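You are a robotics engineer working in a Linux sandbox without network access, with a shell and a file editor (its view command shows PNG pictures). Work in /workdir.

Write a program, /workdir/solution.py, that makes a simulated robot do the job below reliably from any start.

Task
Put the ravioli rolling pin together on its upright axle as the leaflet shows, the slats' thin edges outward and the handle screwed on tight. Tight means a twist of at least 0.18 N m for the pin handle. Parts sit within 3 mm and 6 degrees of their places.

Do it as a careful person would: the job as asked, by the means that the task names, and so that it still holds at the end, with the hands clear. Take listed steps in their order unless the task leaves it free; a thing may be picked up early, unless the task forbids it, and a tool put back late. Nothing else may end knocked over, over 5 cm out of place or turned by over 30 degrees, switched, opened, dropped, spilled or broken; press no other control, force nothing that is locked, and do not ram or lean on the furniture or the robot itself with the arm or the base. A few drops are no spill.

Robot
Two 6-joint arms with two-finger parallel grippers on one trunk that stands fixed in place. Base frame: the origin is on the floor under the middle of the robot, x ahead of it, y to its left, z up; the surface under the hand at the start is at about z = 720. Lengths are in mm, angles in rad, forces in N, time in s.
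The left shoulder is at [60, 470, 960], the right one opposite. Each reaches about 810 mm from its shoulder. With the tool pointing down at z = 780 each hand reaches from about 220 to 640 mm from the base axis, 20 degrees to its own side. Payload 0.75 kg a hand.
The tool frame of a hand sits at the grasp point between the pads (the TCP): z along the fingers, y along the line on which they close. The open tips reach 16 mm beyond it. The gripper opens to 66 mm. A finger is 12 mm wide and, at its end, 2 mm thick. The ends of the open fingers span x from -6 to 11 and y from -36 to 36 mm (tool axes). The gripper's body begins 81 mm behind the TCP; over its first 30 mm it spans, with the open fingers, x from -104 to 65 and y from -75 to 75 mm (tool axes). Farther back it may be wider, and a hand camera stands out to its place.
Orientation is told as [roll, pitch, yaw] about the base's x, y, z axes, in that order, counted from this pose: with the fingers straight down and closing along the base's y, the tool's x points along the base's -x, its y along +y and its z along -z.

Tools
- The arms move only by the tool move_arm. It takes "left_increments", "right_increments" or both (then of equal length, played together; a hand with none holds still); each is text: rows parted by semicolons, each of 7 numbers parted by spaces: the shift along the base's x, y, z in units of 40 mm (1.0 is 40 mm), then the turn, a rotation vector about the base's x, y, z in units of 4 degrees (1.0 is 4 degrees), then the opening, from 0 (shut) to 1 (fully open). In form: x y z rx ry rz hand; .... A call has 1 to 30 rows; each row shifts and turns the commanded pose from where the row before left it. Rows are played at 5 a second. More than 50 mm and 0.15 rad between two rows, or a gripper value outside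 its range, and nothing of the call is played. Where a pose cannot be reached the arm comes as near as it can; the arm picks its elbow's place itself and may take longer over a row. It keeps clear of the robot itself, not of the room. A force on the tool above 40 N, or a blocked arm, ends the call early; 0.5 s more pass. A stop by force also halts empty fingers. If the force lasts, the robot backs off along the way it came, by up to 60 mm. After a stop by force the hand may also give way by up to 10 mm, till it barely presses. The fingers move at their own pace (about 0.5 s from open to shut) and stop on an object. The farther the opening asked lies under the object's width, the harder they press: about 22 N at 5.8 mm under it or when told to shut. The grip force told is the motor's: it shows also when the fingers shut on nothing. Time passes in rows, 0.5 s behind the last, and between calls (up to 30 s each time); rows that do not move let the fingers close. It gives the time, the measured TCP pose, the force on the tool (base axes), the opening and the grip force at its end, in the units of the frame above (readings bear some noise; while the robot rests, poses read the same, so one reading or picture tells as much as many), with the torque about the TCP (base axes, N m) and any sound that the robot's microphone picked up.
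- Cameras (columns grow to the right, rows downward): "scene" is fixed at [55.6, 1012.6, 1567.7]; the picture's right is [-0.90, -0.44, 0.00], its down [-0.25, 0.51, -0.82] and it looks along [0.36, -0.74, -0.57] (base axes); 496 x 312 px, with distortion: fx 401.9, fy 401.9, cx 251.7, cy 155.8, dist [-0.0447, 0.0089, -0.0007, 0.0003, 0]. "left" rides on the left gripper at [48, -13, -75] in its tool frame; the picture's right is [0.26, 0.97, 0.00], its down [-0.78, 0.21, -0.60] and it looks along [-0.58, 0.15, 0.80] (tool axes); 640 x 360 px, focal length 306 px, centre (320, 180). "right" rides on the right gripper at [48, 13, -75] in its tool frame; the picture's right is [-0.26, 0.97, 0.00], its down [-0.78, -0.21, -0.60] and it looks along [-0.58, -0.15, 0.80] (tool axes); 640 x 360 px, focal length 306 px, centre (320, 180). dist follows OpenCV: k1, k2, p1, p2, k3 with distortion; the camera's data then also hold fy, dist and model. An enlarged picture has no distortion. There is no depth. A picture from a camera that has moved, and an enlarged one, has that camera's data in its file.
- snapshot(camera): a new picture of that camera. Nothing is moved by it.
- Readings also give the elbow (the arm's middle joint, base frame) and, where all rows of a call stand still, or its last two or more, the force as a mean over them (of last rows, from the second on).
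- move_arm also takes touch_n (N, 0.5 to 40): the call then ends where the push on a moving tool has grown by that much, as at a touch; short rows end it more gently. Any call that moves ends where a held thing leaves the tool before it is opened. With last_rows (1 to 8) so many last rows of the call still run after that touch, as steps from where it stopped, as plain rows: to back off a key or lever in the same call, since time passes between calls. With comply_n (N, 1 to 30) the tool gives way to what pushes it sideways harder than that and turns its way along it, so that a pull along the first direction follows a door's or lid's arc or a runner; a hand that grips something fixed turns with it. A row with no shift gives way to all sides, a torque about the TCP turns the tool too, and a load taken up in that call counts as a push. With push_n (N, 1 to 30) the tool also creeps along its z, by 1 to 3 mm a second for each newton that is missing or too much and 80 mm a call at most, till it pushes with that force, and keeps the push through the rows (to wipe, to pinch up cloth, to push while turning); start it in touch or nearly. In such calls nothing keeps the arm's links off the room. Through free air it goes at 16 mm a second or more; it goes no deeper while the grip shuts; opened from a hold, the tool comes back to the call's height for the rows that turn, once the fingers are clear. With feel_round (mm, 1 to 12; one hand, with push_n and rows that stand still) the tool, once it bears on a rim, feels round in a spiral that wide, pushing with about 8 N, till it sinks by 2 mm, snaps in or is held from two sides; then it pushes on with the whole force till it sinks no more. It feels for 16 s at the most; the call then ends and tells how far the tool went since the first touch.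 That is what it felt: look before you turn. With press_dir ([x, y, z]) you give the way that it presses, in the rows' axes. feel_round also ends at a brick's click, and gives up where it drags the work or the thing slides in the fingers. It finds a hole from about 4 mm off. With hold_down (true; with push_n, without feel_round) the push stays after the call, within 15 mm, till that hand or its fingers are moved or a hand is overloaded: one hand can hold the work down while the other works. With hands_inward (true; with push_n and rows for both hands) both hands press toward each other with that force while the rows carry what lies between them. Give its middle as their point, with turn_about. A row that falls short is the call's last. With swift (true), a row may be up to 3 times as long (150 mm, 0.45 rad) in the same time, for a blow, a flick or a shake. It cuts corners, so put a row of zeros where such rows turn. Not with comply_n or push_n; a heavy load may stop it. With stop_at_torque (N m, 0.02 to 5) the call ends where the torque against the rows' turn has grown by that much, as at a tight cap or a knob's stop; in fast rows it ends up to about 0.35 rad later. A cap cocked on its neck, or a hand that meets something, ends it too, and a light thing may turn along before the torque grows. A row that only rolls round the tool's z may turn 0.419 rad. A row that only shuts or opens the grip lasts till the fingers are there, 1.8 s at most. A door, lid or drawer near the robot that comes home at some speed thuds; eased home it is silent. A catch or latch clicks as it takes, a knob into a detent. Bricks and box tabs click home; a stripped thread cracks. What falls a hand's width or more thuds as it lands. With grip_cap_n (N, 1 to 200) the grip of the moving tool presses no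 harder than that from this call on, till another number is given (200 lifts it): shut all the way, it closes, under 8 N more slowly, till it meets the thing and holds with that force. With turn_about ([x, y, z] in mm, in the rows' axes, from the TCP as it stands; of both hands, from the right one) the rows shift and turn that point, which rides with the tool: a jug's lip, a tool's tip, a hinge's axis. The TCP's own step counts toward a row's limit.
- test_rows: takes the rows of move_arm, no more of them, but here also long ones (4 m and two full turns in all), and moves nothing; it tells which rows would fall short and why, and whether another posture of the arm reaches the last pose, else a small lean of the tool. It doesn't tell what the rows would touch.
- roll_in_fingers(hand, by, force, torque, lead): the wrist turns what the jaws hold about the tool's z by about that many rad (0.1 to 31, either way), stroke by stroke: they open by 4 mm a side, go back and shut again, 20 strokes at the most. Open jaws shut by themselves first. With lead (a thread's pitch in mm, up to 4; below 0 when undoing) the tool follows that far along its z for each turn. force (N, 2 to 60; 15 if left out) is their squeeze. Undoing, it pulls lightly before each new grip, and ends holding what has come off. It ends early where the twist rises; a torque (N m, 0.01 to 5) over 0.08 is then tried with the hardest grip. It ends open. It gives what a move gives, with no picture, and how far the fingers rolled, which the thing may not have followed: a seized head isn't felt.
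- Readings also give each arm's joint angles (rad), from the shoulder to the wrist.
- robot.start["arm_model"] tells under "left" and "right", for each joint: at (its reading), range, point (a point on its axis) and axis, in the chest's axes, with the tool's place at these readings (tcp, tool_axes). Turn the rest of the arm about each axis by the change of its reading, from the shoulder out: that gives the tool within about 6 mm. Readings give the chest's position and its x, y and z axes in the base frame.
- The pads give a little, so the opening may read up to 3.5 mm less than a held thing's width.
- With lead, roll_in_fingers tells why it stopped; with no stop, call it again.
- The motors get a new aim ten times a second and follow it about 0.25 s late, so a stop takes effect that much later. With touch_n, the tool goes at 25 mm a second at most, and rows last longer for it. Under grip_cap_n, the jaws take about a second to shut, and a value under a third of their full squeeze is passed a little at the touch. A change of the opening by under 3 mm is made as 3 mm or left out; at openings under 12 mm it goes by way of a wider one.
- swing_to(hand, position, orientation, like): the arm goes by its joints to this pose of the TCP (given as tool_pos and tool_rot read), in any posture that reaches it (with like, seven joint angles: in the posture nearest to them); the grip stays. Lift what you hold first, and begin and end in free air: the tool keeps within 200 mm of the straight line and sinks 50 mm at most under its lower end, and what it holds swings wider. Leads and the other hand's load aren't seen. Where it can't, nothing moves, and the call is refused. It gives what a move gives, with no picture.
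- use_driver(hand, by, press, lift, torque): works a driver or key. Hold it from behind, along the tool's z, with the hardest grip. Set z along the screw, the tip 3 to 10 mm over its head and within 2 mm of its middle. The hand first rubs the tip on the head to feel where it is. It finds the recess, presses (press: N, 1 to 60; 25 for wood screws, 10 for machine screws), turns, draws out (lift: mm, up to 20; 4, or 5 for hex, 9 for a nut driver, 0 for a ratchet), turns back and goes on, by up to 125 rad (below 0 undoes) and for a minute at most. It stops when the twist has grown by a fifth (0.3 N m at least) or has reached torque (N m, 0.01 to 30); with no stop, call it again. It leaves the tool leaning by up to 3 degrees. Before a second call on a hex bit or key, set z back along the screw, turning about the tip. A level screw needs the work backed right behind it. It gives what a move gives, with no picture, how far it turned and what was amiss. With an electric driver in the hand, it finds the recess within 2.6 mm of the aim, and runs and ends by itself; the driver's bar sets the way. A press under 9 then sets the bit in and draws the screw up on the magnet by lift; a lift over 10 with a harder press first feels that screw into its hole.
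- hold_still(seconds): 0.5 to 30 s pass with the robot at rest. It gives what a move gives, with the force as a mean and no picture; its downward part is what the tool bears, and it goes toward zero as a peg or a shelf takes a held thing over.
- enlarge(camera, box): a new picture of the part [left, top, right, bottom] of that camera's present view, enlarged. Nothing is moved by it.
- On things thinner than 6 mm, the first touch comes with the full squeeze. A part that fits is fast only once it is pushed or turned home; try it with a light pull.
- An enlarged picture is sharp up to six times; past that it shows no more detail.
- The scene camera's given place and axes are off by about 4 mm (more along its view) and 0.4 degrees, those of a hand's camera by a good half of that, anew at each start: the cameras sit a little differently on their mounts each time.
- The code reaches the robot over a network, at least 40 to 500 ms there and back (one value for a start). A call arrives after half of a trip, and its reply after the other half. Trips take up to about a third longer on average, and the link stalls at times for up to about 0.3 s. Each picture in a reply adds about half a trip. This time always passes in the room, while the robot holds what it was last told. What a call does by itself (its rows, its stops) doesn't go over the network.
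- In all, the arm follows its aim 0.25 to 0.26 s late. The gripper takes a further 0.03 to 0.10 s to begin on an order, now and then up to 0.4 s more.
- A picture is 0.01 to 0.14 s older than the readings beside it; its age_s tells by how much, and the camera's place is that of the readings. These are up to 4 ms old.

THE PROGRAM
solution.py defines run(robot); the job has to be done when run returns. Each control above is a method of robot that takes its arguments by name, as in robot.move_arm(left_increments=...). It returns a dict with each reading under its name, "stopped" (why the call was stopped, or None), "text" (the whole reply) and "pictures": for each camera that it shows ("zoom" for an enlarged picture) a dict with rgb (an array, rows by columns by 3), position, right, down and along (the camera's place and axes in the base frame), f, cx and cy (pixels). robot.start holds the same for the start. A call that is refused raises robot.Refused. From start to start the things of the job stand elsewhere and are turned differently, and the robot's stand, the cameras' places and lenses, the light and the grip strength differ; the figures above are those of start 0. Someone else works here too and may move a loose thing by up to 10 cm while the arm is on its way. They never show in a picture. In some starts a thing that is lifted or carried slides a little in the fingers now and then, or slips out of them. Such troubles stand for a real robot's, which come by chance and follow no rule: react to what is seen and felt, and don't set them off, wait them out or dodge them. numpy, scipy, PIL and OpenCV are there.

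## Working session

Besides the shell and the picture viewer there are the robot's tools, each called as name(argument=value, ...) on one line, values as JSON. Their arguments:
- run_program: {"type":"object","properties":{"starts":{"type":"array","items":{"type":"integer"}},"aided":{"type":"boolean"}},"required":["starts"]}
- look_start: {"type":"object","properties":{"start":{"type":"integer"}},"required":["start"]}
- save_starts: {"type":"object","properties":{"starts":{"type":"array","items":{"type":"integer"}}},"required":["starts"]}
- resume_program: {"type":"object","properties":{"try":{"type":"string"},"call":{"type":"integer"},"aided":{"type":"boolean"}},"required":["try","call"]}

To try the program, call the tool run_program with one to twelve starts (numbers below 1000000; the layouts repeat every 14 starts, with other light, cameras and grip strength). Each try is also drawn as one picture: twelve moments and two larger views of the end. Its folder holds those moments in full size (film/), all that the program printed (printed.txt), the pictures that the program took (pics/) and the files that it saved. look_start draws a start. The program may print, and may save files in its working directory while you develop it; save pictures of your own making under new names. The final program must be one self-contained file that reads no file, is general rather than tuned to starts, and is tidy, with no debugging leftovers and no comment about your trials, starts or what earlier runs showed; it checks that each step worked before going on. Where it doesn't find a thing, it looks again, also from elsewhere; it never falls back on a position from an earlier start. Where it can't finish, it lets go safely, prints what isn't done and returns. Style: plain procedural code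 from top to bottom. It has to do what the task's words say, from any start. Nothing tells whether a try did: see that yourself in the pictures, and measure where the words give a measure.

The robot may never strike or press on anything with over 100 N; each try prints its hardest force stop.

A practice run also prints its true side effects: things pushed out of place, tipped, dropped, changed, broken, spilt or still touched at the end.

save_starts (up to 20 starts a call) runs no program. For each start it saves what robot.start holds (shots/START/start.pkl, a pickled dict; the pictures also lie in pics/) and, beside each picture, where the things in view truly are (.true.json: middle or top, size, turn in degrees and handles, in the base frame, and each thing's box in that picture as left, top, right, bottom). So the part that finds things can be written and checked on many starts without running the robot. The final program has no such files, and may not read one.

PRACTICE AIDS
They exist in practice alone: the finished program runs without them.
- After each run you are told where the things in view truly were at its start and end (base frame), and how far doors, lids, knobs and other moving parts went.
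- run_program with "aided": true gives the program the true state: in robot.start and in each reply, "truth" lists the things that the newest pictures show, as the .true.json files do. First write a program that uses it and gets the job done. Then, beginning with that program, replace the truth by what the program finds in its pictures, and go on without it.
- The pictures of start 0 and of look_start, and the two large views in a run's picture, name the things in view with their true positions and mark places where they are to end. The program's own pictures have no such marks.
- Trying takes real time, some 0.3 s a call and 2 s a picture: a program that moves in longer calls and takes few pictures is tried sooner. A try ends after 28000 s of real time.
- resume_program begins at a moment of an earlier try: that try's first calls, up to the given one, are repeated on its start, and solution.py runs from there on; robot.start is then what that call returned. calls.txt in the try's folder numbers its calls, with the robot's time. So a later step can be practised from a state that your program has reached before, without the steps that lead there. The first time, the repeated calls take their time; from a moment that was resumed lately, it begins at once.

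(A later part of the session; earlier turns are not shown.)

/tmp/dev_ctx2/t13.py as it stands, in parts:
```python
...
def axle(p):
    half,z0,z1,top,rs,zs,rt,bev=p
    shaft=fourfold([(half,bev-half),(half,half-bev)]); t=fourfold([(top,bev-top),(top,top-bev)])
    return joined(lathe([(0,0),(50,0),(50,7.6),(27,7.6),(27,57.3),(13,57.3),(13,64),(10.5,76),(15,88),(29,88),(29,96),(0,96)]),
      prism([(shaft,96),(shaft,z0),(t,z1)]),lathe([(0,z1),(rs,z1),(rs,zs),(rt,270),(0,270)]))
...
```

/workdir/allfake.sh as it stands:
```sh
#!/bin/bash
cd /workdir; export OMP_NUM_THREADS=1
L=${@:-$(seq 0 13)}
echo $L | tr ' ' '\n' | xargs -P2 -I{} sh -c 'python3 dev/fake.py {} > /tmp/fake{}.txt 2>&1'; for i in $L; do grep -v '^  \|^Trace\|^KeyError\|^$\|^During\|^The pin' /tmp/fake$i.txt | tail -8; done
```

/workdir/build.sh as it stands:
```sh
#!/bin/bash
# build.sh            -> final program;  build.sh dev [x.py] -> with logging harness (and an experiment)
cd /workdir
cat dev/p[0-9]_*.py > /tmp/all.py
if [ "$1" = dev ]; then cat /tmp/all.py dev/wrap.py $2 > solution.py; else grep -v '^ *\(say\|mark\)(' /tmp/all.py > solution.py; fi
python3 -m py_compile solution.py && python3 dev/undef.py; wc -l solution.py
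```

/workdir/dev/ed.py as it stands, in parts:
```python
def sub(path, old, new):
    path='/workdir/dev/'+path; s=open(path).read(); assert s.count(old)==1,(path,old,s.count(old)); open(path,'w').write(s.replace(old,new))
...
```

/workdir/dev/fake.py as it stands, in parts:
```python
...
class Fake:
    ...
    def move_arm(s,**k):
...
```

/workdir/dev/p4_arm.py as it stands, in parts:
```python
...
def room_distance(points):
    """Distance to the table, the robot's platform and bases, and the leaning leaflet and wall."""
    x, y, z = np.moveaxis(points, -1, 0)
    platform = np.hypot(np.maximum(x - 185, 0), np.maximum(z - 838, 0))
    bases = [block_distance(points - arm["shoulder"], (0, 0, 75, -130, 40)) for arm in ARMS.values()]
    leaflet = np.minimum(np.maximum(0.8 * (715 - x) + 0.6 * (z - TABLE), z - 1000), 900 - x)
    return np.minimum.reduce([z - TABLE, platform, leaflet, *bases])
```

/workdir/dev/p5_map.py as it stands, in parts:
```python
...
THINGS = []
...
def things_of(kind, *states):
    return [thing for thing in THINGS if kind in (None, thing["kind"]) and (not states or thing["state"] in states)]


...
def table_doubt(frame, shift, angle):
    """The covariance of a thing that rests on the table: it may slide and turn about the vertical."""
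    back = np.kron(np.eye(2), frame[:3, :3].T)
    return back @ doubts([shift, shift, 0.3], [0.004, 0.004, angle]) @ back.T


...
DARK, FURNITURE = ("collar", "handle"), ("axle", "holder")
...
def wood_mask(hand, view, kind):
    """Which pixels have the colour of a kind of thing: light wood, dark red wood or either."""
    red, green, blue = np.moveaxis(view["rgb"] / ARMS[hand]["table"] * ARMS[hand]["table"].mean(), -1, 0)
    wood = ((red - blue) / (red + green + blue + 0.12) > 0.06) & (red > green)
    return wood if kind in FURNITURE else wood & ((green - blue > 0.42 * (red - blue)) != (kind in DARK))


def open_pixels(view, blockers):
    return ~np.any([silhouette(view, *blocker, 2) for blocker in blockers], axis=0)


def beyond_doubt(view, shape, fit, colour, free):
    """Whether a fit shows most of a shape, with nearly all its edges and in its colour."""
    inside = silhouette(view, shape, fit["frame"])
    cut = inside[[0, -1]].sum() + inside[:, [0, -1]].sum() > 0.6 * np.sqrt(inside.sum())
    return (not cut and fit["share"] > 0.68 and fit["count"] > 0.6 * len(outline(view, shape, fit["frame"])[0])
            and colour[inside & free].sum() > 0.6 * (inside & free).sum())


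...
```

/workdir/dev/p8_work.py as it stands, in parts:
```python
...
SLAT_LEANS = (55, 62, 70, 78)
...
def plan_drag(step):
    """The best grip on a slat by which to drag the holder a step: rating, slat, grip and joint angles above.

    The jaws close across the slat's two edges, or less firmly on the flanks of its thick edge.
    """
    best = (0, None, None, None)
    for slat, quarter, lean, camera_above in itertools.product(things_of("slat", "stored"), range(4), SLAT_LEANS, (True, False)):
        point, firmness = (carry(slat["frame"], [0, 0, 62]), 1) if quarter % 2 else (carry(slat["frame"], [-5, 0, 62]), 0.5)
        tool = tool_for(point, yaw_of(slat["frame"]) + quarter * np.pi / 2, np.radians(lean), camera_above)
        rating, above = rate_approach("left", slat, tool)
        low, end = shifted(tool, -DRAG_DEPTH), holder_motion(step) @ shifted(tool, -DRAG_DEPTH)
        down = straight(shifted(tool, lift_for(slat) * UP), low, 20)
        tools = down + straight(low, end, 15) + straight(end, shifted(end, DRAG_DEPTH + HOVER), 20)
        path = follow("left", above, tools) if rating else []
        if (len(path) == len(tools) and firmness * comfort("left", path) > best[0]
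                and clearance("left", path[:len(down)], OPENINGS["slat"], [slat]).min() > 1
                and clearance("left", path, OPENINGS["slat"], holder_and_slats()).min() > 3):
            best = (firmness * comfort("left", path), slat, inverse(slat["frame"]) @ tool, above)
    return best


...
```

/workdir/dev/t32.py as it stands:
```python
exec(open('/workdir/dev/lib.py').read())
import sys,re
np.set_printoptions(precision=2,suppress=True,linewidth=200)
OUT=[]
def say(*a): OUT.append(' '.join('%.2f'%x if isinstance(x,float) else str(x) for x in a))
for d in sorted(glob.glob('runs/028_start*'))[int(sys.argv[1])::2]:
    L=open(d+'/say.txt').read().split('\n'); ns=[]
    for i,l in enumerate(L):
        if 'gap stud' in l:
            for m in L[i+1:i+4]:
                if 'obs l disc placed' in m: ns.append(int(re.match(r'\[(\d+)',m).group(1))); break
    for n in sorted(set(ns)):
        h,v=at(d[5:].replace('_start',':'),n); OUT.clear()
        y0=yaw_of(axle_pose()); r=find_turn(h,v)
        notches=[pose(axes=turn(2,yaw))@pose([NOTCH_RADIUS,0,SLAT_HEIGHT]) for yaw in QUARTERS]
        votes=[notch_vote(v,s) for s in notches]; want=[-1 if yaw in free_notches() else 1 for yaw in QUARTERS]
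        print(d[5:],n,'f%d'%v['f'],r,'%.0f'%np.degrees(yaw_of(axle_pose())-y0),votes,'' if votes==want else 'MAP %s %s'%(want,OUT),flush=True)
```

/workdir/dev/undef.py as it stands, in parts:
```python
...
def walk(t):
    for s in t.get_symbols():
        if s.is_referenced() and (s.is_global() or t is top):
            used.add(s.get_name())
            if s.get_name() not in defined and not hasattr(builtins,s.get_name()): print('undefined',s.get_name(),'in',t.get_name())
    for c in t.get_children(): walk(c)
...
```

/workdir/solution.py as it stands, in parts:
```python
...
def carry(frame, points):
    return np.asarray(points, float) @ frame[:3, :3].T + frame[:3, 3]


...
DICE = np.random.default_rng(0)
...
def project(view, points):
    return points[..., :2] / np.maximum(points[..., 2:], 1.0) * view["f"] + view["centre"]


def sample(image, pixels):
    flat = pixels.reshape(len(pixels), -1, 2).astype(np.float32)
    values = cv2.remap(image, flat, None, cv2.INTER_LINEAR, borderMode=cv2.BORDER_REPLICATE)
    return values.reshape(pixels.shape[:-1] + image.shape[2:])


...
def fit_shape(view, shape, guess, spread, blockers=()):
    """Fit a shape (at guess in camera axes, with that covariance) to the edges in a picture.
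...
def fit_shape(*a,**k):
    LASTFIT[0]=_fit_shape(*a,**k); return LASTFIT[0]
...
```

```bash
cd /workdir && python3 - <<'E'
s=open('dev/p1_geom.py').read()
if not s.startswith('"""'):
    open('dev/p1_geom.py','w').write('''"""Put the ravioli rolling pin together on its upright axle.

The hand cameras find the parts by fitting their shapes to the pictures, which also corrects
the arms' readings. The left hand threads the discs and sleeves on, slides the slats in and adds
the collar and the handle; the right hand brings far parts nearer, watches from the side and
holds the pin while the handle is screwed tight. Each step is checked, and repeated if it failed.
"""

'''+s)
E
./build.sh; awk 'length>130' solution.py | wc -l; awk 'length>140' solution.py; grep -n '#' solution.py | grep -v -- '# ----' | cut -c1-170; python3 - <<'E'
import ast
t=ast.parse(open('/workdir/solution.py').read())
for f in ast.walk(t):
    if isinstance(f,ast.FunctionDef):
        st={n.id for n in ast.walk(f) if isinstance(n,ast.Name) and isinstance(n.ctx,ast.Store)}|{a.arg for a in f.args.args}
        ld={n.id for n in ast.walk(f) if isinstance(n,ast.Name) and isinstance(n.ctx,ast.Load)}
        if st-ld-{'_'}: print(f.name,st-ld)
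top={n.id for s in t.body if isinstance(s,ast.Assign) for n in ast.walk(s.targets[0]) if isinstance(n,ast.Name)}
ld={n.id for n in ast.walk(t) if isinstance(n,ast.Name) and isinstance(n.ctx,ast.Load)}
print(top-ld, {s.name for s in t.body if isinstance(s,ast.FunctionDef)}-ld)
E
grep -n 'truth\|say(\|mark(\|open(\|pickle' solution.py; ./allfake.sh 1 9 | cut -c1-200
```

```text
unused ['finger_shape', 'run']
2237 solution.py
8
            fit = fit_shape(view, shape, guess, spread + table_doubt(frame, 10 if kind in FURNITURE else 4, 0.2 if period else 0.01), blockers)
        room = min(np.hypot(*(thing_pose(other)[:2, 3] - [x, y])) - 45 * (other["state"] != "loose") for other in THINGS if other is not thing)
397:# Balls (x, y, z, radius) in the tool's axes; a finger's y counts from its pad.
406:# Upright rounded blocks (half x, half y, rounding, bottom, top) in a thing's own axes.
448:#
449:# One Kalman filter holds each arm's errors (joint offsets, a part of them that changes with the
450:# posture, and the camera's mount) and the pose of each thing. A thing's frame is in the base's
451:# axes, or in the tool's while a hand holds it.
669:# Ways to rest on the table: kind, height, axes, and the turn after which it looks the same.
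1292:SLAT_BURDEN = 8.6  # N, from the force read and the arm's sag: its friction and half of the holder's weight
room_distance {'y'}
set() {'run'}
[156 360] room 0.23320410020585491 0.6 [-31.6  21.2   0. ]
[172 396] dragged [-31.6  21.2   0. ] [-31.6  21.2  -0. ] 0 
start 1 calls 581 pics 162 sim 1414 cpu 38 dis2.8 /1.8 d58 sle3.2 /2.2 dis3.0 /2.0 d10 sle3.3 /2.2 dis0.9 dis3.4 /2.2 sle1.6 /2.2 dis0.9 dis3.4 /2.2 sla2.8 /1.9 d128 sla2.9 /1.9 d128 sla2.9 /1.9 d128 
[251 563] room 0.0 0.6 [ 0.   0.  21.7]
[271 611] dragged [ 0.   0.  21.7] [ 0.  -0.  21.7] 0 
start 9 calls 614 pics 169 sim 1485 cpu 40 dis2.8 /1.8 d58 sle3.2 /2.2 dis0.0 dis3.0 /1.9 d12 sle3.3 /2.2 dis0.0 dis3.4 /2.2 sle3.4 /2.2 dis0.0 dis3.4 /2.2 sla2.8 /1.9 d128 sla2.4 /1.7 d128 sla2.9 /1.
```

```bash
cd /workdir && awk 'length>128 {print FILENAME": "$0}' dev/p[0-9]_*.py | grep -v ' say('
```

```text
dev/p2_shapes.py:     real = (np.linalg.norm(edges[:, 1] - edges[:, 0], axis=1) > 1e-6) & (np.einsum("ij,ij->i", edges[:, 2], edges[:, 3]) < 0.99999)
dev/p5_map.py:             if not vague or beyond_doubt(view, shape, fit, wood_mask(hand, view, thing["kind"]), open_pixels(view, blockers[:4])):
dev/p5_map.py:             fit = fit_shape(view, shape, guess, spread + table_doubt(frame, 10 if kind in FURNITURE else 4, 0.2 if period else 0.01), blockers)
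dev/p6_move.py:     vias += DICE.uniform(0.05, 0.7, (900, 1)) * (DICE.normal(size=(900, 6)) * [0.4, 0.4, 0.5, 0.6, 0.6, 0.6] - [0, 0.6, 0, 0, 0, 0])
dev/p6_move.py:             reply = robot.move_arm(**{hand + "_increments": "; ".join(" ".join("%.5f" % value for value in row) for row in rows)})
dev/p8_work.py:         holds, leans = [(frame[:3, 3] + 62 * np.sign(frame[2, 2]) * frame[:3, 2], across + side) for side in (0, np.pi)], SLAT_LEANS
dev/p8_work.py:         room = min(np.hypot(*(thing_pose(other)[:2, 3] - [x, y])) - 45 * (other["state"] != "loose") for other in THINGS if other is not thing)
dev/p8_work.py:     for slat, quarter, lean, camera_above in itertools.product(things_of("slat", "stored"), range(4), SLAT_LEANS, (True, False)):
dev/p8_work.py:     end, beside = [np.median(sample(view["level"], project(view, carry(guess, [(x, y, 76) for x in (-3, 0, 3) for y in (-aside, aside)]))))
dev/p8_work.py:     """The best grip round the pin at a level for a turn by an angle: its rating, the tool's pose and the joint angles behind it."""
dev/p8_work.py:     for aside, lean, camera_above in itertools.product(np.radians(np.arange(-60, 61, 10)), np.radians([45, 55, 65, 75, 85]), cameras):
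```

```bash
cd /workdir && cat > /tmp/e5.py <<'E'
exec(open('/workdir/dev/ed.py').read())
sub('p2_shapes.py','''    real = (np.linalg.norm(edges[:, 1] - edges[:, 0], axis=1) > 1e-6) & (np.einsum("ij,ij->i", edges[:, 2], edges[:, 3]) < 0.99999)
''','''    creased = np.einsum("ij,ij->i", edges[:, 2], edges[:, 3]) < 0.99999
    real = creased & (np.linalg.norm(edges[:, 1] - edges[:, 0], axis=1) > 1e-6)
''')
sub('p4_arm.py','    x, y, z = np.moveaxis(points, -1, 0)\n','    x, z = points[..., 0], points[..., 2]\n')
sub('p5_map.py','''beyond_doubt(view, shape, fit, wood_mask(hand, view, thing["kind"]), open_pixels(view, blockers[:4])):''',
 '''beyond_doubt(view, shape, fit, wood_mask(hand, view, thing["kind"]),
                                         open_pixels(view, blockers[:4])):''')
sub('p5_map.py','''            fit = fit_shape(view, shape, guess, spread + table_doubt(frame, 10 if kind in FURNITURE else 4, 0.2 if period else 0.01), blockers)
''','''            spread = spread + table_doubt(frame, 10 if kind in FURNITURE else 4, 0.2 if period else 0.01)
            fit = fit_shape(view, shape, guess, spread, blockers)
''')
sub('p6_move.py','''    vias += DICE.uniform(0.05, 0.7, (900, 1)) * (DICE.normal(size=(900, 6)) * [0.4, 0.4, 0.5, 0.6, 0.6, 0.6] - [0, 0.6, 0, 0, 0, 0])
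''','''    sizes = DICE.uniform(0.05, 0.7, (900, 1))
    vias += sizes * (DICE.normal(size=(900, 6)) * [0.4, 0.4, 0.5, 0.6, 0.6, 0.6] - [0, 0.6, 0, 0, 0, 0])
''')
sub('p6_move.py','''        try:
            reply = robot.move_arm(**{hand + "_increments": "; ".join(" ".join("%.5f" % value for value in row) for row in rows)})
''','''        text = "; ".join(" ".join("%.5f" % value for value in row) for row in rows)
        try:
            reply = robot.move_arm(**{hand + "_increments": text})
''')
sub('p8_work.py','''        holds, leans = [(frame[:3, 3] + 62 * np.sign(frame[2, 2]) * frame[:3, 2], across + side) for side in (0, np.pi)], SLAT_LEANS
''','''        holds = [(frame[:3, 3] + 62 * np.sign(frame[2, 2]) * frame[:3, 2], across + side) for side in (0, np.pi)]
        leans = SLAT_LEANS
''')
sub('p8_work.py','''- 45 * (other["state"] != "loose") for other in THINGS if other is not thing)''','''- 45 * (other["state"] != "loose")
                   for other in THINGS if other is not thing)''')
sub('p8_work.py','''    best = (0, None, None, None)
    for slat, quarter, lean, camera_above in itertools.product(things_of("slat", "stored"), range(4), SLAT_LEANS, (True, False)):
''','''    best, slats = (0, None, None, None), things_of("slat", "stored")
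    for slat, quarter, lean, camera_above in itertools.product(slats, range(4), SLAT_LEANS, (True, False)):
''')
sub('p8_work.py','''    end, beside = [np.median(sample(view["level"], project(view, carry(guess, [(x, y, 76) for x in (-3, 0, 3) for y in (-aside, aside)]))))
                   for aside in (0.6, 9)]
''','''    spots = [[(x, y, 76) for x in (-3, 0, 3) for y in (-aside, aside)] for aside in (0.6, 9)]
    end, beside = [np.median(sample(view["level"], project(view, carry(guess, points)))) for points in spots]
''')
sub('p8_work.py','''    """The best grip round the pin at a level for a turn by an angle: its rating, the tool's pose and the joint angles behind it."""''',
 '''    """The best grip round the pin at a level for a turn by an angle: the tool's pose and the joint angles behind it."""''')
sub('p8_work.py','''    for aside, lean, camera_above in itertools.product(np.radians(np.arange(-60, 61, 10)), np.radians([45, 55, 65, 75, 85]), cameras):
''','''    asides, leans = np.radians(np.arange(-60, 61, 10)), np.radians([45, 55, 65, 75, 85])
    for aside, lean, camera_above in itertools.product(asides, leans, cameras):
''')
E
python3 /tmp/e5.py && ./build.sh && ./allfake.sh 1 9 | cut -c1-200 && cp solution.py dev/hist/sol_032_clean.py && export OMP_NUM_THREADS=1 && python3 dev/t32.py 0 | head -4
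```

```text
unused ['finger_shape', 'run']
2245 solution.py
[156 360] room 0.23320410020585491 0.6 [-31.6  21.2   0. ]
[172 396] dragged [-31.6  21.2   0. ] [-31.6  21.2  -0. ] 0 
start 1 calls 581 pics 162 sim 1414 cpu 37 dis2.8 /1.8 d58 sle3.2 /2.2 dis3.0 /2.0 d10 sle3.3 /2.2 dis0.9 dis3.4 /2.2 sle1.6 /2.2 dis0.9 dis3.4 /2.2 sla2.8 /1.9 d128 sla2.9 /1.9 d128 sla2.9 /1.9 d128 
[251 563] room 0.0 0.6 [ 0.   0.  21.7]
[271 611] dragged [ 0.   0.  21.7] [ 0.  -0.  21.7] 0 
start 9 calls 614 pics 169 sim 1485 cpu 41 dis2.8 /1.8 d58 sle3.2 /2.2 dis0.0 dis3.0 /1.9 d12 sle3.3 /2.2 dis0.0 dis3.4 /2.2 sle3.4 /2.2 dis0.0 dis3.4 /2.2 sla2.8 /1.9 d128 sla2.4 /1.7 d128 sla2.9 /1.
028_start14 474 f729 True 1 [-1, -1, 1, -1] 
028_start14 569 f688 True -3 [-1, 1, 0, -1] MAP [-1, 1, 1, -1] ['  notch 0.32 0.50', '  notch 0.91 0.99', '  notch None 1.13', '  notch 0.53 0.50']
028_start14 656 f711 True -6 [1, 1, 1, -1] 
028_start14 723 f701 True -1 [1, 1, 1, 1] 
Traceback (most recent call last):
  File "/workdir/dev/t32.py", line 17, in <module>
    print(d[5:],n,'f%d'%v['f'],r,'%.0f'%np.degrees(yaw_of(axle_pose())-y0),votes,'' if votes==want else 'MAP %s %s'%(want,OUT),flush=True)
    ~~~~~^^^^^^^^^^^^^^^^^^^^^^^^^^^^^^^^^^^^^^^^^^^^^^^^^^^^^^^^^^^^^^^^^^^^^^^^^^^^^^^^^^^^^^^^^^^^^^^^^^^^^^^^^^^^^^^^^^^^^^^^^^^^^^^^^
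BrokenPipeError: [Errno 32] Broken pipe
Exception ignored on flushing sys.stdout:
BrokenPipeError: [Errno 32] Broken pipe
```

run_program(starts=[40,41,42,43,44,45,46,47,48,49,50,51], aided=false)

```text
start 40: the program ran to its end; ended at 1417 s after 931 calls; force stops 0; side effects: none; picture: runs/032_start40/film.png
truly, at the start (base frame, mm): notched disc middle [348.0, 49.0, 724.0], turned 86.0 degrees; spacer sleeve middle [657.0, 283.0, 740.0], turned 78.0 degrees; notched disc middle [318.0, -147.0, 724.0], turned 62.0 degrees; spacer sleeve middle [645.0, 128.0, 740.0], turned 126.0 degrees; notched disc middle [556.0, -278.0, 724.0], turned -169.0 degrees; spacer sleeve middle [405.0, 300.0, 740.0], turned 12.0 degrees; notched disc middle [575.0, -115.0, 724.0], turned 100.0 degrees; long slat middle [489.0, 190.0, 804.0], turned -146.0 degrees; long slat middle [535.0, 221.0, 804.0], turned -146.0 degrees; long slat middle [520.0, 143.0, 804.0], turned -146.0 degrees; long slat middle [566.0, 174.0, 804.0], turned -146.0 degrees; end collar middle [561.0, 361.0, 724.0], turned 66.0 degrees; pin handle middle [292.0, 197.0, 734.0], turned 75.0 degrees; pin axle middle [535.0, 20.0, 859.0], turned -90.0 degrees; slat holder middle [527.0, 182.0, 747.0], turned -56.0 degrees
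truly, at the end (base frame, mm): notched disc middle [535.0, 20.0, 820.0], turned 180.0 degrees; spacer sleeve middle [535.0, 20.0, 892.0], turned 65.0 degrees; notched disc middle [535.0, 20.0, 868.0], turned 90.0 degrees; spacer sleeve middle [535.0, 20.0, 940.0], turned 145.0 degrees; notched disc middle [535.0, 20.0, 916.0], turned 0.0 degrees; spacer sleeve middle [535.0, 20.0, 844.0], turned 161.0 degrees; notched disc middle [535.0, 20.0, 964.0], turned 91.0 degrees; long slat middle [513.0, 20.0, 892.0], turned -180.0 degrees; long slat middle [535.0, 42.0, 892.0], turned 91.0 degrees; long slat middle [557.0, 20.0, 892.0], turned 1.0 degrees; long slat middle [535.0, -2.0, 892.0], turned -89.0 degrees; end collar middle [535.0, 20.0, 972.0], turned 133.0 degrees; pin handle middle [535.0, 20.0, 1016.0], turned 152.0 degrees
The pin is together; its handle is tight at 0.24 N m.

start 41: the program ran to its end; ended at 1299 s after 852 calls; force stops 0; side effects: none; picture: runs/032_start41/film.png
truly, at the start (base frame, mm): notched disc middle [339.0, -44.0, 724.0], turned -113.0 degrees; spacer sleeve middle [650.0, 440.0, 740.0], turned 21.0 degrees; notched disc middle [436.0, -20.0, 724.0], turned -173.0 degrees; spacer sleeve middle [466.0, 185.0, 740.0], turned 2.0 degrees; notched disc middle [644.0, -230.0, 724.0], turned -135.0 degrees; spacer sleeve middle [464.0, 459.0, 740.0], turned 21.0 degrees; notched disc middle [500.0, -215.0, 724.0], turned 145.0 degrees; long slat middle [561.0, 188.0, 804.0], turned -143.0 degrees; long slat middle [605.0, 222.0, 804.0], turned -143.0 degrees; long slat middle [595.0, 144.0, 804.0], turned -143.0 degrees; long slat middle [639.0, 178.0, 804.0], turned -143.0 degrees; end collar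 middle [441.0, 298.0, 724.0], turned -111.0 degrees; pin handle middle [499.0, 396.0, 734.0], turned -6.0 degrees; pin axle middle [535.0, 20.0, 859.0], turned -90.0 degrees
truly, at the end (base frame, mm): notched disc middle [535.0, 20.0, 820.0], turned -90.0 degrees; spacer sleeve middle [535.0, 20.0, 892.0], turned -17.0 degrees; notched disc middle [535.0, 20.0, 868.0], turned 179.0 degrees; spacer sleeve middle [535.0, 20.0, 844.0], turned 100.0 degrees; notched disc middle [535.0, 20.0, 964.0], turned 178.0 degrees; spacer sleeve middle [535.0, 20.0, 940.0], turned -78.0 degrees; notched disc middle [535.0, 20.0, 916.0], turned -92.0 degrees; long slat middle [513.0, 21.0, 892.0], turned 179.0 degrees; long slat middle [535.0, 42.0, 892.0], turned 89.0 degrees; long slat middle [557.0, 20.0, 892.0], turned -1.0 degrees; long slat middle [535.0, -2.0, 892.0], turned -92.0 degrees; end collar middle [535.0, 20.0, 972.0], turned -176.0 degrees; pin handle middle [535.0, 20.0, 1016.0], turned 139.0 degrees
The pin is together; its handle is tight at 0.20 N m.

start 42: the program ran to its end; ended at 1619 s after 948 calls; force stops 0; side effects: none; picture: runs/032_start42/film.png
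truly, at the start (base frame, mm): notched disc middle [578.0, -175.0, 724.0], turned 169.0 degrees; spacer sleeve middle [251.0, 324.0, 740.0], turned 158.0 degrees; notched disc middle [343.0, -106.0, 724.0], turned 101.0 degrees; spacer sleeve middle [562.0, 340.0, 740.0], turned -32.0 degrees; notched disc middle [329.0, -289.0, 724.0], turned -2.0 degrees; spacer sleeve middle [676.0, 269.0, 740.0], turned 97.0 degrees; notched disc middle [476.0, -106.0, 724.0], turned -47.0 degrees; long slat middle [477.0, 208.0, 804.0], turned 180.0 degrees; long slat middle [533.0, 208.0, 804.0], turned 180.0 degrees; long slat middle [477.0, 152.0, 804.0], turned 180.0 degrees; long slat middle [533.0, 152.0, 804.0], turned 180.0 degrees; end collar middle [670.0, 118.0, 724.0], turned 34.0 degrees; pin handle middle [351.0, 142.0, 734.0], turned 177.0 degrees; slat holder middle [505.0, 180.0, 747.0], turned -90.0 degrees; pin axle middle [535.0, 20.0, 859.0], turned -90.0 degrees
truly, at the end (base frame, mm): notched disc middle [535.0, 20.0, 964.0], turned -180.0 degrees; notched disc middle [535.0, 20.0, 820.0], turned -180.0 degrees; notched disc middle [535.0, 20.0, 916.0], turned 1.0 degrees; spacer sleeve middle [535.0, 20.0, 940.0], turned 68.0 degrees; notched disc middle [535.0, 20.0, 868.0], turned -89.0 degrees; long slat middle [513.0, 20.0, 892.0], turned -179.0 degrees; long slat middle [535.0, -2.0, 892.0], turned -90.0 degrees; end collar middle [535.0, 20.0, 972.0], turned 22.0 degrees; pin handle middle [535.0, 20.0, 1016.0], turned 112.0 degrees
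The pin is together; its handle is tight at 0.23 N m.

start 43: the program ran to its end; ended at 1636 s after 957 calls; force stops 0; side effects: none; picture: runs/032_start43/film.png
truly, at the start (base frame, mm): notched disc middle [391.0, 98.0, 724.0], turned 46.0 degrees; spacer sleeve middle [343.0, 391.0, 740.0], turned -31.0 degrees; notched disc middle [555.0, -200.0, 724.0], turned 17.0 degrees; spacer sleeve middle [337.0, 176.0, 740.0], turned -109.0 degrees; notched disc middle [448.0, -110.0, 724.0], turned 158.0 degrees; spacer sleeve middle [628.0, 177.0, 740.0], turned 146.0 degrees; notched disc middle [289.0, -7.0, 724.0], turned 142.0 degrees; long slat middle [485.0, 195.0, 804.0], turned 179.0 degrees; long slat middle [541.0, 195.0, 804.0], turned 179.0 degrees; long slat middle [484.0, 139.0, 804.0], turned 179.0 degrees; long slat middle [540.0, 139.0, 804.0], turned 179.0 degrees; end collar middle [540.0, 390.0, 724.0], turned -14.0 degrees; pin handle middle [471.0, 291.0, 734.0], turned 139.0 degrees; pin axle middle [535.0, 20.0, 859.0], turned -90.0 degrees; slat holder middle [512.0, 167.0, 747.0], turned -91.0 degrees
truly, at the end (base frame, mm): notched disc middle [535.0, 20.0, 820.0], turned 0.0 degrees; spacer sleeve middle [535.0, 20.0, 844.0], turned 45.0 degrees; notched disc middle [535.0, 20.0, 916.0], turned -179.0 degrees; spacer sleeve middle [535.0, 20.0, 892.0], turned 33.0 degrees; notched disc middle [535.0, 20.0, 964.0], turned -179.0 degrees; spacer sleeve middle [535.0, 20.0, 940.0], turned 155.0 degrees; notched disc middle [535.0, 20.0, 868.0], turned -180.0 degrees; long slat middle [513.0, 20.0, 892.0], turned -180.0 degrees; long slat middle [535.0, 42.0, 892.0], turned 90.0 degrees; long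 slat middle [557.0, 20.0, 892.0], turned 1.0 degrees; long slat middle [535.0, -2.0, 892.0], turned -90.0 degrees; end collar middle [535.0, 20.0, 972.0], turned 26.0 degrees; pin handle middle [535.0, 20.0, 1016.0], turned 122.0 degrees
The pin is together; its handle is tight at 0.51 N m.

start 44: the program ran to its end; ended at 1384 s after 799 calls; force stops 0; side effects: none; picture: runs/032_start44/film.png
truly, at the start (base frame, mm): notched disc middle [365.0, -265.0, 724.0], turned -75.0 degrees; spacer sleeve middle [587.0, 435.0, 740.0], turned -13.0 degrees; notched disc middle [359.0, 43.0, 724.0], turned 146.0 degrees; spacer sleeve middle [357.0, 135.0, 740.0], turned -157.0 degrees; notched disc middle [496.0, -71.0, 724.0], turned 28.0 degrees; spacer sleeve middle [614.0, 169.0, 740.0], turned 51.0 degrees; notched disc middle [627.0, 264.0, 724.0], turned -132.0 degrees; long slat middle [450.0, 300.0, 804.0], turned 165.0 degrees; long slat middle [504.0, 285.0, 804.0], turned 165.0 degrees; long slat middle [435.0, 246.0, 804.0], turned 165.0 degrees; long slat middle [489.0, 231.0, 804.0], turned 165.0 degrees; end collar middle [509.0, 409.0, 724.0], turned 148.0 degrees; pin handle middle [368.0, 493.0, 734.0], turned -169.0 degrees; pin axle middle [535.0, 70.0, 859.0], turned -90.0 degrees; slat holder middle [470.0, 265.0, 747.0], turned -105.0 degrees
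truly, at the end (base frame, mm): notched disc middle [535.0, 70.0, 964.0], turned -90.0 degrees; notched disc middle [535.0, 70.0, 820.0], turned -90.0 degrees; notched disc middle [535.0, 70.0, 916.0], turned 0.0 degrees; spacer sleeve middle [535.0, 70.0, 940.0], turned 106.0 degrees; notched disc middle [535.0, 70.0, 868.0], turned -90.0 degrees; long slat middle [535.0, 48.0, 892.0], turned -90.0 degrees; long slat middle [512.0, 70.0, 892.0], turned -179.0 degrees; end collar middle [535.0, 70.0, 972.0], turned 180.0 degrees; pin handle middle [535.0, 70.0, 1016.0], turned 128.0 degrees
The pin is together; its handle is tight at 0.31 N m.

start 45: the program ran to its end; ended at 1389 s after 924 calls; force stops 0; side effects: none; picture: runs/032_start45/film.png
truly, at the start (base frame, mm): notched disc middle [316.0, 22.0, 724.0], turned 140.0 degrees; spacer sleeve middle [468.0, 148.0, 740.0], turned -7.0 degrees; notched disc middle [495.0, -99.0, 724.0], turned 27.0 degrees; spacer sleeve middle [434.0, 198.0, 740.0], turned 72.0 degrees; notched disc middle [384.0, -331.0, 724.0], turned -64.0 degrees; spacer sleeve middle [311.0, 215.0, 740.0], turned 178.0 degrees; notched disc middle [509.0, -195.0, 724.0], turned 99.0 degrees; long slat middle [547.0, 218.0, 804.0], turned 159.0 degrees; long slat middle [599.0, 198.0, 804.0], turned 159.0 degrees; long slat middle [527.0, 166.0, 804.0], turned 159.0 degrees; long slat middle [579.0, 146.0, 804.0], turned 159.0 degrees; end collar middle [498.0, 461.0, 724.0], turned 133.0 degrees; pin handle middle [614.0, 349.0, 734.0], turned -43.0 degrees; pin axle middle [535.0, 20.0, 859.0], turned -90.0 degrees; slat holder middle [563.0, 182.0, 747.0], turned -111.0 degrees
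truly, at the end (base frame, mm): notched disc middle [535.0, 20.0, 820.0], turned 179.0 degrees; spacer sleeve middle [535.0, 20.0, 940.0], turned -87.0 degrees; notched disc middle [535.0, 20.0, 868.0], turned 88.0 degrees; notched disc middle [535.0, 20.0, 964.0], turned 178.0 degrees; notched disc middle [535.0, 20.0, 916.0], turned 88.0 degrees; long slat middle [513.0, 21.0, 892.0], turned 178.0 degrees; long slat middle [535.0, 42.0, 892.0], turned 89.0 degrees; long slat middle [557.0, 20.0, 892.0], turned -2.0 degrees; long slat middle [534.0, -2.0, 892.0], turned -92.0 degrees; end collar middle [535.0, 20.0, 972.0], turned 169.0 degrees; pin handle middle [535.0, 20.0, 1016.0], turned 123.0 degrees
The pin is together; its handle is tight at 0.35 N m.

start 46: the program ran to its end; ended at 1405 s after 930 calls; force stops 0; side effects: none; picture: runs/032_start46/film.png
truly, at the start (base frame, mm): notched disc middle [378.0, 134.0, 724.0], turned -108.0 degrees; spacer sleeve middle [455.0, 332.0, 740.0], turned 3.0 degrees; notched disc middle [306.0, -89.0, 724.0], turned 80.0 degrees; spacer sleeve middle [612.0, 372.0, 740.0], turned 21.0 degrees; notched disc middle [533.0, -130.0, 724.0], turned -179.0 degrees; spacer sleeve middle [261.0, 213.0, 740.0], turned 9.0 degrees; notched disc middle [401.0, -200.0, 724.0], turned 162.0 degrees; long slat middle [504.0, 219.0, 804.0], turned -172.0 degrees; long slat middle [559.0, 227.0, 804.0], turned -172.0 degrees; long slat middle [512.0, 164.0, 804.0], turned -172.0 degrees; long slat middle [568.0, 172.0, 804.0], turned -172.0 degrees; end collar middle [411.0, -8.0, 724.0], turned -1.0 degrees; pin handle middle [294.0, 305.0, 734.0], turned -14.0 degrees; pin axle middle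 [535.0, 20.0, 859.0], turned -90.0 degrees; slat holder middle [536.0, 196.0, 747.0], turned -82.0 degrees
truly, at the end (base frame, mm): notched disc middle [535.0, 20.0, 820.0], turned 179.0 degrees; spacer sleeve middle [535.0, 20.0, 844.0], turned 119.0 degrees; notched disc middle [535.0, 20.0, 868.0], turned 89.0 degrees; spacer sleeve middle [535.0, 20.0, 940.0], turned -81.0 degrees; notched disc middle [535.0, 20.0, 964.0], turned -2.0 degrees; spacer sleeve middle [535.0, 20.0, 892.0], turned -148.0 degrees; notched disc middle [535.0, 20.0, 916.0], turned -2.0 degrees; long slat middle [512.0, 21.0, 892.0], turned 178.0 degrees; long slat middle [557.0, 20.0, 892.0], turned -1.0 degrees; long slat middle [535.0, -2.0, 892.0], turned -91.0 degrees; end collar middle [535.0, 20.0, 972.0], turned 65.0 degrees; pin handle middle [535.0, 20.0, 1016.0], turned 116.0 degrees
The pin is together; its handle is tight at 0.31 N m.

start 47: the program ran to its end; ended at 1582 s after 969 calls; force stops 0; side effects: none; picture: runs/032_start47/film.png
truly, at the start (base frame, mm): notched disc middle [309.0, -32.0, 724.0], turned 175.0 degrees; spacer sleeve middle [315.0, 126.0, 740.0], turned 166.0 degrees; notched disc middle [421.0, -16.0, 724.0], turned -26.0 degrees; spacer sleeve middle [631.0, 328.0, 740.0], turned 124.0 degrees; notched disc middle [460.0, -269.0, 724.0], turned -140.0 degrees; spacer sleeve middle [607.0, 415.0, 740.0], turned 1.0 degrees; notched disc middle [451.0, -119.0, 724.0], turned 105.0 degrees; long slat middle [465.0, 189.0, 804.0], turned 170.0 degrees; long slat middle [520.0, 180.0, 804.0], turned 170.0 degrees; long slat middle [455.0, 134.0, 804.0], turned 170.0 degrees; long slat middle [511.0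, 125.0, 804.0], turned 170.0 degrees; end collar middle [506.0, 339.0, 724.0], turned 118.0 degrees; pin handle middle [627.0, 148.0, 734.0], turned -40.0 degrees; pin axle middle [535.0, 20.0, 859.0], turned -90.0 degrees; slat holder middle [488.0, 157.0, 747.0], turned -100.0 degrees
truly, at the end (base frame, mm): notched disc middle [535.0, 20.0, 820.0], turned -90.0 degrees; spacer sleeve middle [535.0, 20.0, 940.0], turned -143.0 degrees; notched disc middle [535.0, 20.0, 868.0], turned -90.0 degrees; spacer sleeve middle [535.0, 20.0, 892.0], turned 145.0 degrees; notched disc middle [535.0, 20.0, 964.0], turned -1.0 degrees; notched disc middle [535.0, 20.0, 916.0], turned 179.0 degrees; long slat middle [512.0, 21.0, 892.0], turned 179.0 degrees; long slat middle [558.0, 20.0, 892.0], turned -1.0 degrees; long slat middle [535.0, -2.0, 892.0], turned -91.0 degrees; long slat middle [535.0, 42.0, 892.0], turned 90.0 degrees; end collar middle [535.0, 20.0, 972.0], turned 169.0 degrees; pin handle middle [535.0, 20.0, 1016.0], turned 94.0 degrees
The pin is together; its handle is tight at 0.38 N m.

start 48: the program ran to its end; ended at 1778 s after 955 calls; force stops 0; side effects: none; picture: runs/032_start48/film.png
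truly, at the start (base frame, mm): notched disc middle [316.0, -98.0, 724.0], turned 18.0 degrees; spacer sleeve middle [605.0, 344.0, 740.0], turned 46.0 degrees; notched disc middle [402.0, -17.0, 724.0], turned -179.0 degrees; spacer sleeve middle [609.0, 190.0, 740.0], turned 19.0 degrees; notched disc middle [688.0, -168.0, 724.0], turned -77.0 degrees; spacer sleeve middle [365.0, 204.0, 740.0], turned -105.0 degrees; notched disc middle [527.0, -130.0, 724.0], turned -49.0 degrees; long slat middle [453.0, 168.0, 804.0], turned -171.0 degrees; long slat middle [508.0, 176.0, 804.0], turned -171.0 degrees; long slat middle [461.0, 112.0, 804.0], turned -171.0 degrees; long slat middle [517.0, 121.0, 804.0], turned -171.0 degrees; end collar middle [624.0, 85.0, 724.0], turned -88.0 degrees; pin handle middle [322.0, 103.0, 734.0], turned 95.0 degrees; pin axle middle [535.0, 20.0, 859.0], turned -90.0 degrees; slat holder middle [485.0, 144.0, 747.0], turned -81.0 degrees
truly, at the end (base frame, mm): notched disc middle [535.0, 20.0, 868.0], turned 90.0 degrees; spacer sleeve middle [535.0, 20.0, 844.0], turned 99.0 degrees; notched disc middle [535.0, 20.0, 820.0], turned -180.0 degrees; spacer sleeve middle [535.0, 19.0, 940.0], turned 54.0 degrees; notched disc middle [535.0, 20.0, 964.0], turned -91.0 degrees; spacer sleeve middle [535.0, 20.0, 892.0], turned -9.0 degrees; notched disc middle [535.0, 20.0, 916.0], turned -90.0 degrees; long slat middle [513.0, 20.0, 892.0], turned -180.0 degrees; long slat middle [535.0, 42.0, 892.0], turned 90.0 degrees; long slat middle [557.0, 20.0, 892.0], turned 0.0 degrees; long slat middle [535.0, -2.0, 892.0], turned -90.0 degrees; end collar middle [535.0, 19.0, 972.0], turned -104.0 degrees; pin handle middle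 [535.0, 20.0, 1016.0], turned 122.0 degrees
The pin is together; its handle is tight at 0.31 N m.

start 49: the program ran to its end; ended at 1542 s after 886 calls; force stops 0; side effects: none; picture: runs/032_start49/film.png
truly, at the start (base frame, mm): notched disc middle [600.0, -309.0, 724.0], turned -70.0 degrees; spacer sleeve middle [561.0, 552.0, 740.0], turned 6.0 degrees; notched disc middle [343.0, 64.0, 724.0], turned -105.0 degrees; spacer sleeve middle [563.0, 382.0, 740.0], turned -161.0 degrees; notched disc middle [345.0, -59.0, 724.0], turned 104.0 degrees; spacer sleeve middle [526.0, 444.0, 740.0], turned 144.0 degrees; notched disc middle [427.0, -175.0, 724.0], turned 45.0 degrees; long slat middle [555.0, 304.0, 804.0], turned 159.0 degrees; long slat middle [607.0, 284.0, 804.0], turned 159.0 degrees; long slat middle [535.0, 252.0, 804.0], turned 159.0 degrees; long slat middle [587.0, 232.0, 804.0], turned 159.0 degrees; end collar middle [300.0, 213.0, 724.0], turned -143.0 degrees; pin handle middle [420.0, 191.0, 734.0], turned -155.0 degrees; pin axle middle [535.0, 70.0, 859.0], turned -90.0 degrees
truly, at the end (base frame, mm): notched disc middle [535.0, 70.0, 964.0], turned -90.0 degrees; spacer sleeve middle [535.0, 70.0, 940.0], turned -130.0 degrees; notched disc middle [535.0, 70.0, 916.0], turned 0.0 degrees; long slat middle [513.0, 70.0, 892.0], turned -179.0 degrees; long slat middle [535.0, 48.0, 892.0], turned -89.0 degrees; end collar middle [535.0, 69.0, 972.0], turned 39.0 degrees; pin handle middle [535.0, 70.0, 1016.0], turned 129.0 degrees
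The pin is together; its handle is tight at 0.32 N m.

start 50: the program ran to its end; ended at 1640 s after 923 calls; force stops 0; side effects: none; picture: runs/032_start50/film.png
truly, at the start (base frame, mm): notched disc middle [363.0, -234.0, 724.0], turned 46.0 degrees; spacer sleeve middle [438.0, 105.0, 740.0], turned -133.0 degrees; notched disc middle [481.0, -100.0, 724.0], turned -96.0 degrees; spacer sleeve middle [389.0, 322.0, 740.0], turned 76.0 degrees; notched disc middle [614.0, -311.0, 724.0], turned 171.0 degrees; spacer sleeve middle [501.0, 305.0, 740.0], turned -69.0 degrees; notched disc middle [628.0, -96.0, 724.0], turned -81.0 degrees; long slat middle [466.0, 224.0, 804.0], turned 180.0 degrees; long slat middle [522.0, 224.0, 804.0], turned 180.0 degrees; long slat middle [466.0, 168.0, 804.0], turned 180.0 degrees; long slat middle [522.0, 168.0, 804.0], turned 180.0 degrees; end collar middle [628.0, 107.0, 724.0], turned -32.0 degrees; pin handle middle [470.0, 477.0, 734.0], turned -60.0 degrees; pin axle middle [535.0, 20.0, 859.0], turned -90.0 degrees; slat holder middle [494.0, 196.0, 747.0], turned -90.0 degrees
truly, at the end (base frame, mm): notched disc middle [535.0, 20.0, 868.0], turned 91.0 degrees; spacer sleeve middle [535.0, 20.0, 940.0], turned -149.0 degrees; notched disc middle [535.0, 20.0, 820.0], turned 90.0 degrees; notched disc middle [535.0, 20.0, 916.0], turned -90.0 degrees; spacer sleeve middle [535.0, 20.0, 892.0], turned -24.0 degrees; notched disc middle [535.0, 20.0, 964.0], turned 0.0 degrees; long slat middle [512.0, 20.0, 892.0], turned -180.0 degrees; long slat middle [558.0, 20.0, 892.0], turned 0.0 degrees; long slat middle [535.0, -2.0, 892.0], turned -90.0 degrees; long slat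 middle [535.0, 42.0, 892.0], turned 90.0 degrees; end collar middle [535.0, 20.0, 972.0], turned -69.0 degrees; pin handle middle [535.0, 20.0, 1016.0], turned 129.0 degrees
The pin is together; its handle is tight at 0.32 N m.

start 51: the program ran to its end; ended at 1651 s after 1049 calls; force stops 0; side effects: none; picture: runs/032_start51/film.png
truly, at the start (base frame, mm): notched disc middle [374.0, -36.0, 724.0], turned 179.0 degrees; spacer sleeve middle [384.0, 118.0, 740.0], turned -138.0 degrees; notched disc middle [524.0, -314.0, 724.0], turned -144.0 degrees; spacer sleeve middle [527.0, 366.0, 740.0], turned 164.0 degrees; notched disc middle [365.0, -207.0, 724.0], turned -65.0 degrees; spacer sleeve middle [645.0, 355.0, 740.0], turned 0.0 degrees; notched disc middle [578.0, -125.0, 724.0], turned -97.0 degrees; long slat middle [522.0, 206.0, 804.0], turned 143.0 degrees; long slat middle [566.0, 172.0, 804.0], turned 143.0 degrees; long slat middle [488.0, 161.0, 804.0], turned 143.0 degrees; long slat middle [533.0, 127.0, 804.0], turned 143.0 degrees; end collar middle [392.0, 285.0, 724.0], turned -15.0 degrees; pin handle middle [548.0, 281.0, 734.0], turned 174.0 degrees; pin axle middle [535.0, 20.0, 859.0], turned -90.0 degrees; slat holder middle [527.0, 167.0, 747.0], turned -127.0 degrees
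truly, at the end (base frame, mm): notched disc middle [535.0, 20.0, 820.0], turned -179.0 degrees; spacer sleeve middle [535.0, 20.0, 940.0], turned 135.0 degrees; notched disc middle [535.0, 20.0, 916.0], turned -92.0 degrees; spacer sleeve middle [535.0, 20.0, 844.0], turned -105.0 degrees; notched disc middle [535.0, 20.0, 868.0], turned -91.0 degrees; spacer sleeve middle [535.0, 20.0, 892.0], turned 14.0 degrees; notched disc middle [535.0, 20.0, 964.0], turned -92.0 degrees; long slat middle [513.0, 20.0, 892.0], turned 179.0 degrees; long slat middle [557.0, 19.0, 892.0], turned -1.0 degrees; long slat middle [535.0, 42.0, 892.0], turned 89.0 degrees; long slat middle [535.0, -3.0, 892.0], turned -91.0 degrees; end collar middle [535.0, 19.0, 972.0], turned -41.0 degrees; pin handle middle [535.0, 20.0, 1016.0], turned 110.0 degrees
The pin is together; its handle is tight at 0.21 N m.
```

```bash
cd /workdir && cmp solution.py dev/hist/sol_032_clean.py && cmp solution.py runs/032_start49/solution.py && ls runs/032_start49 runs/032_start49/film && ls runs/032_start49/pics | tail -12 && tail -3 runs/032_start49/calls.txt && grep -c . runs/032_start49/calls.txt && sed -n '1,3p' runs/032_start49/calls.txt
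```

```text
runs/032_start49:
calls.txt
film
film.png
pics
printed.txt
solution.py

runs/032_start49/film:
00_0s.png
01_47s.png
02_92s.png
03_150s.png
04_242s.png
05_371s.png
06_512s.png
07_667s.png
08_826s.png
09_1021s.png
10_1257s.png
11_1542s.png
882_right.json
882_right.png
884_right.json
884_right.png
894_left.json
894_left.png
897_left.json
897_left.png
947_right.json
947_right.png
948_zoom.json
948_zoom.png
883 1538.9 s swing_to
884 1540.5 s swing_to
885 1542.1 s swing_to
885
1 0.2 s snapshot
2 6.5 s swing_to
3 8.2 s swing_to
```

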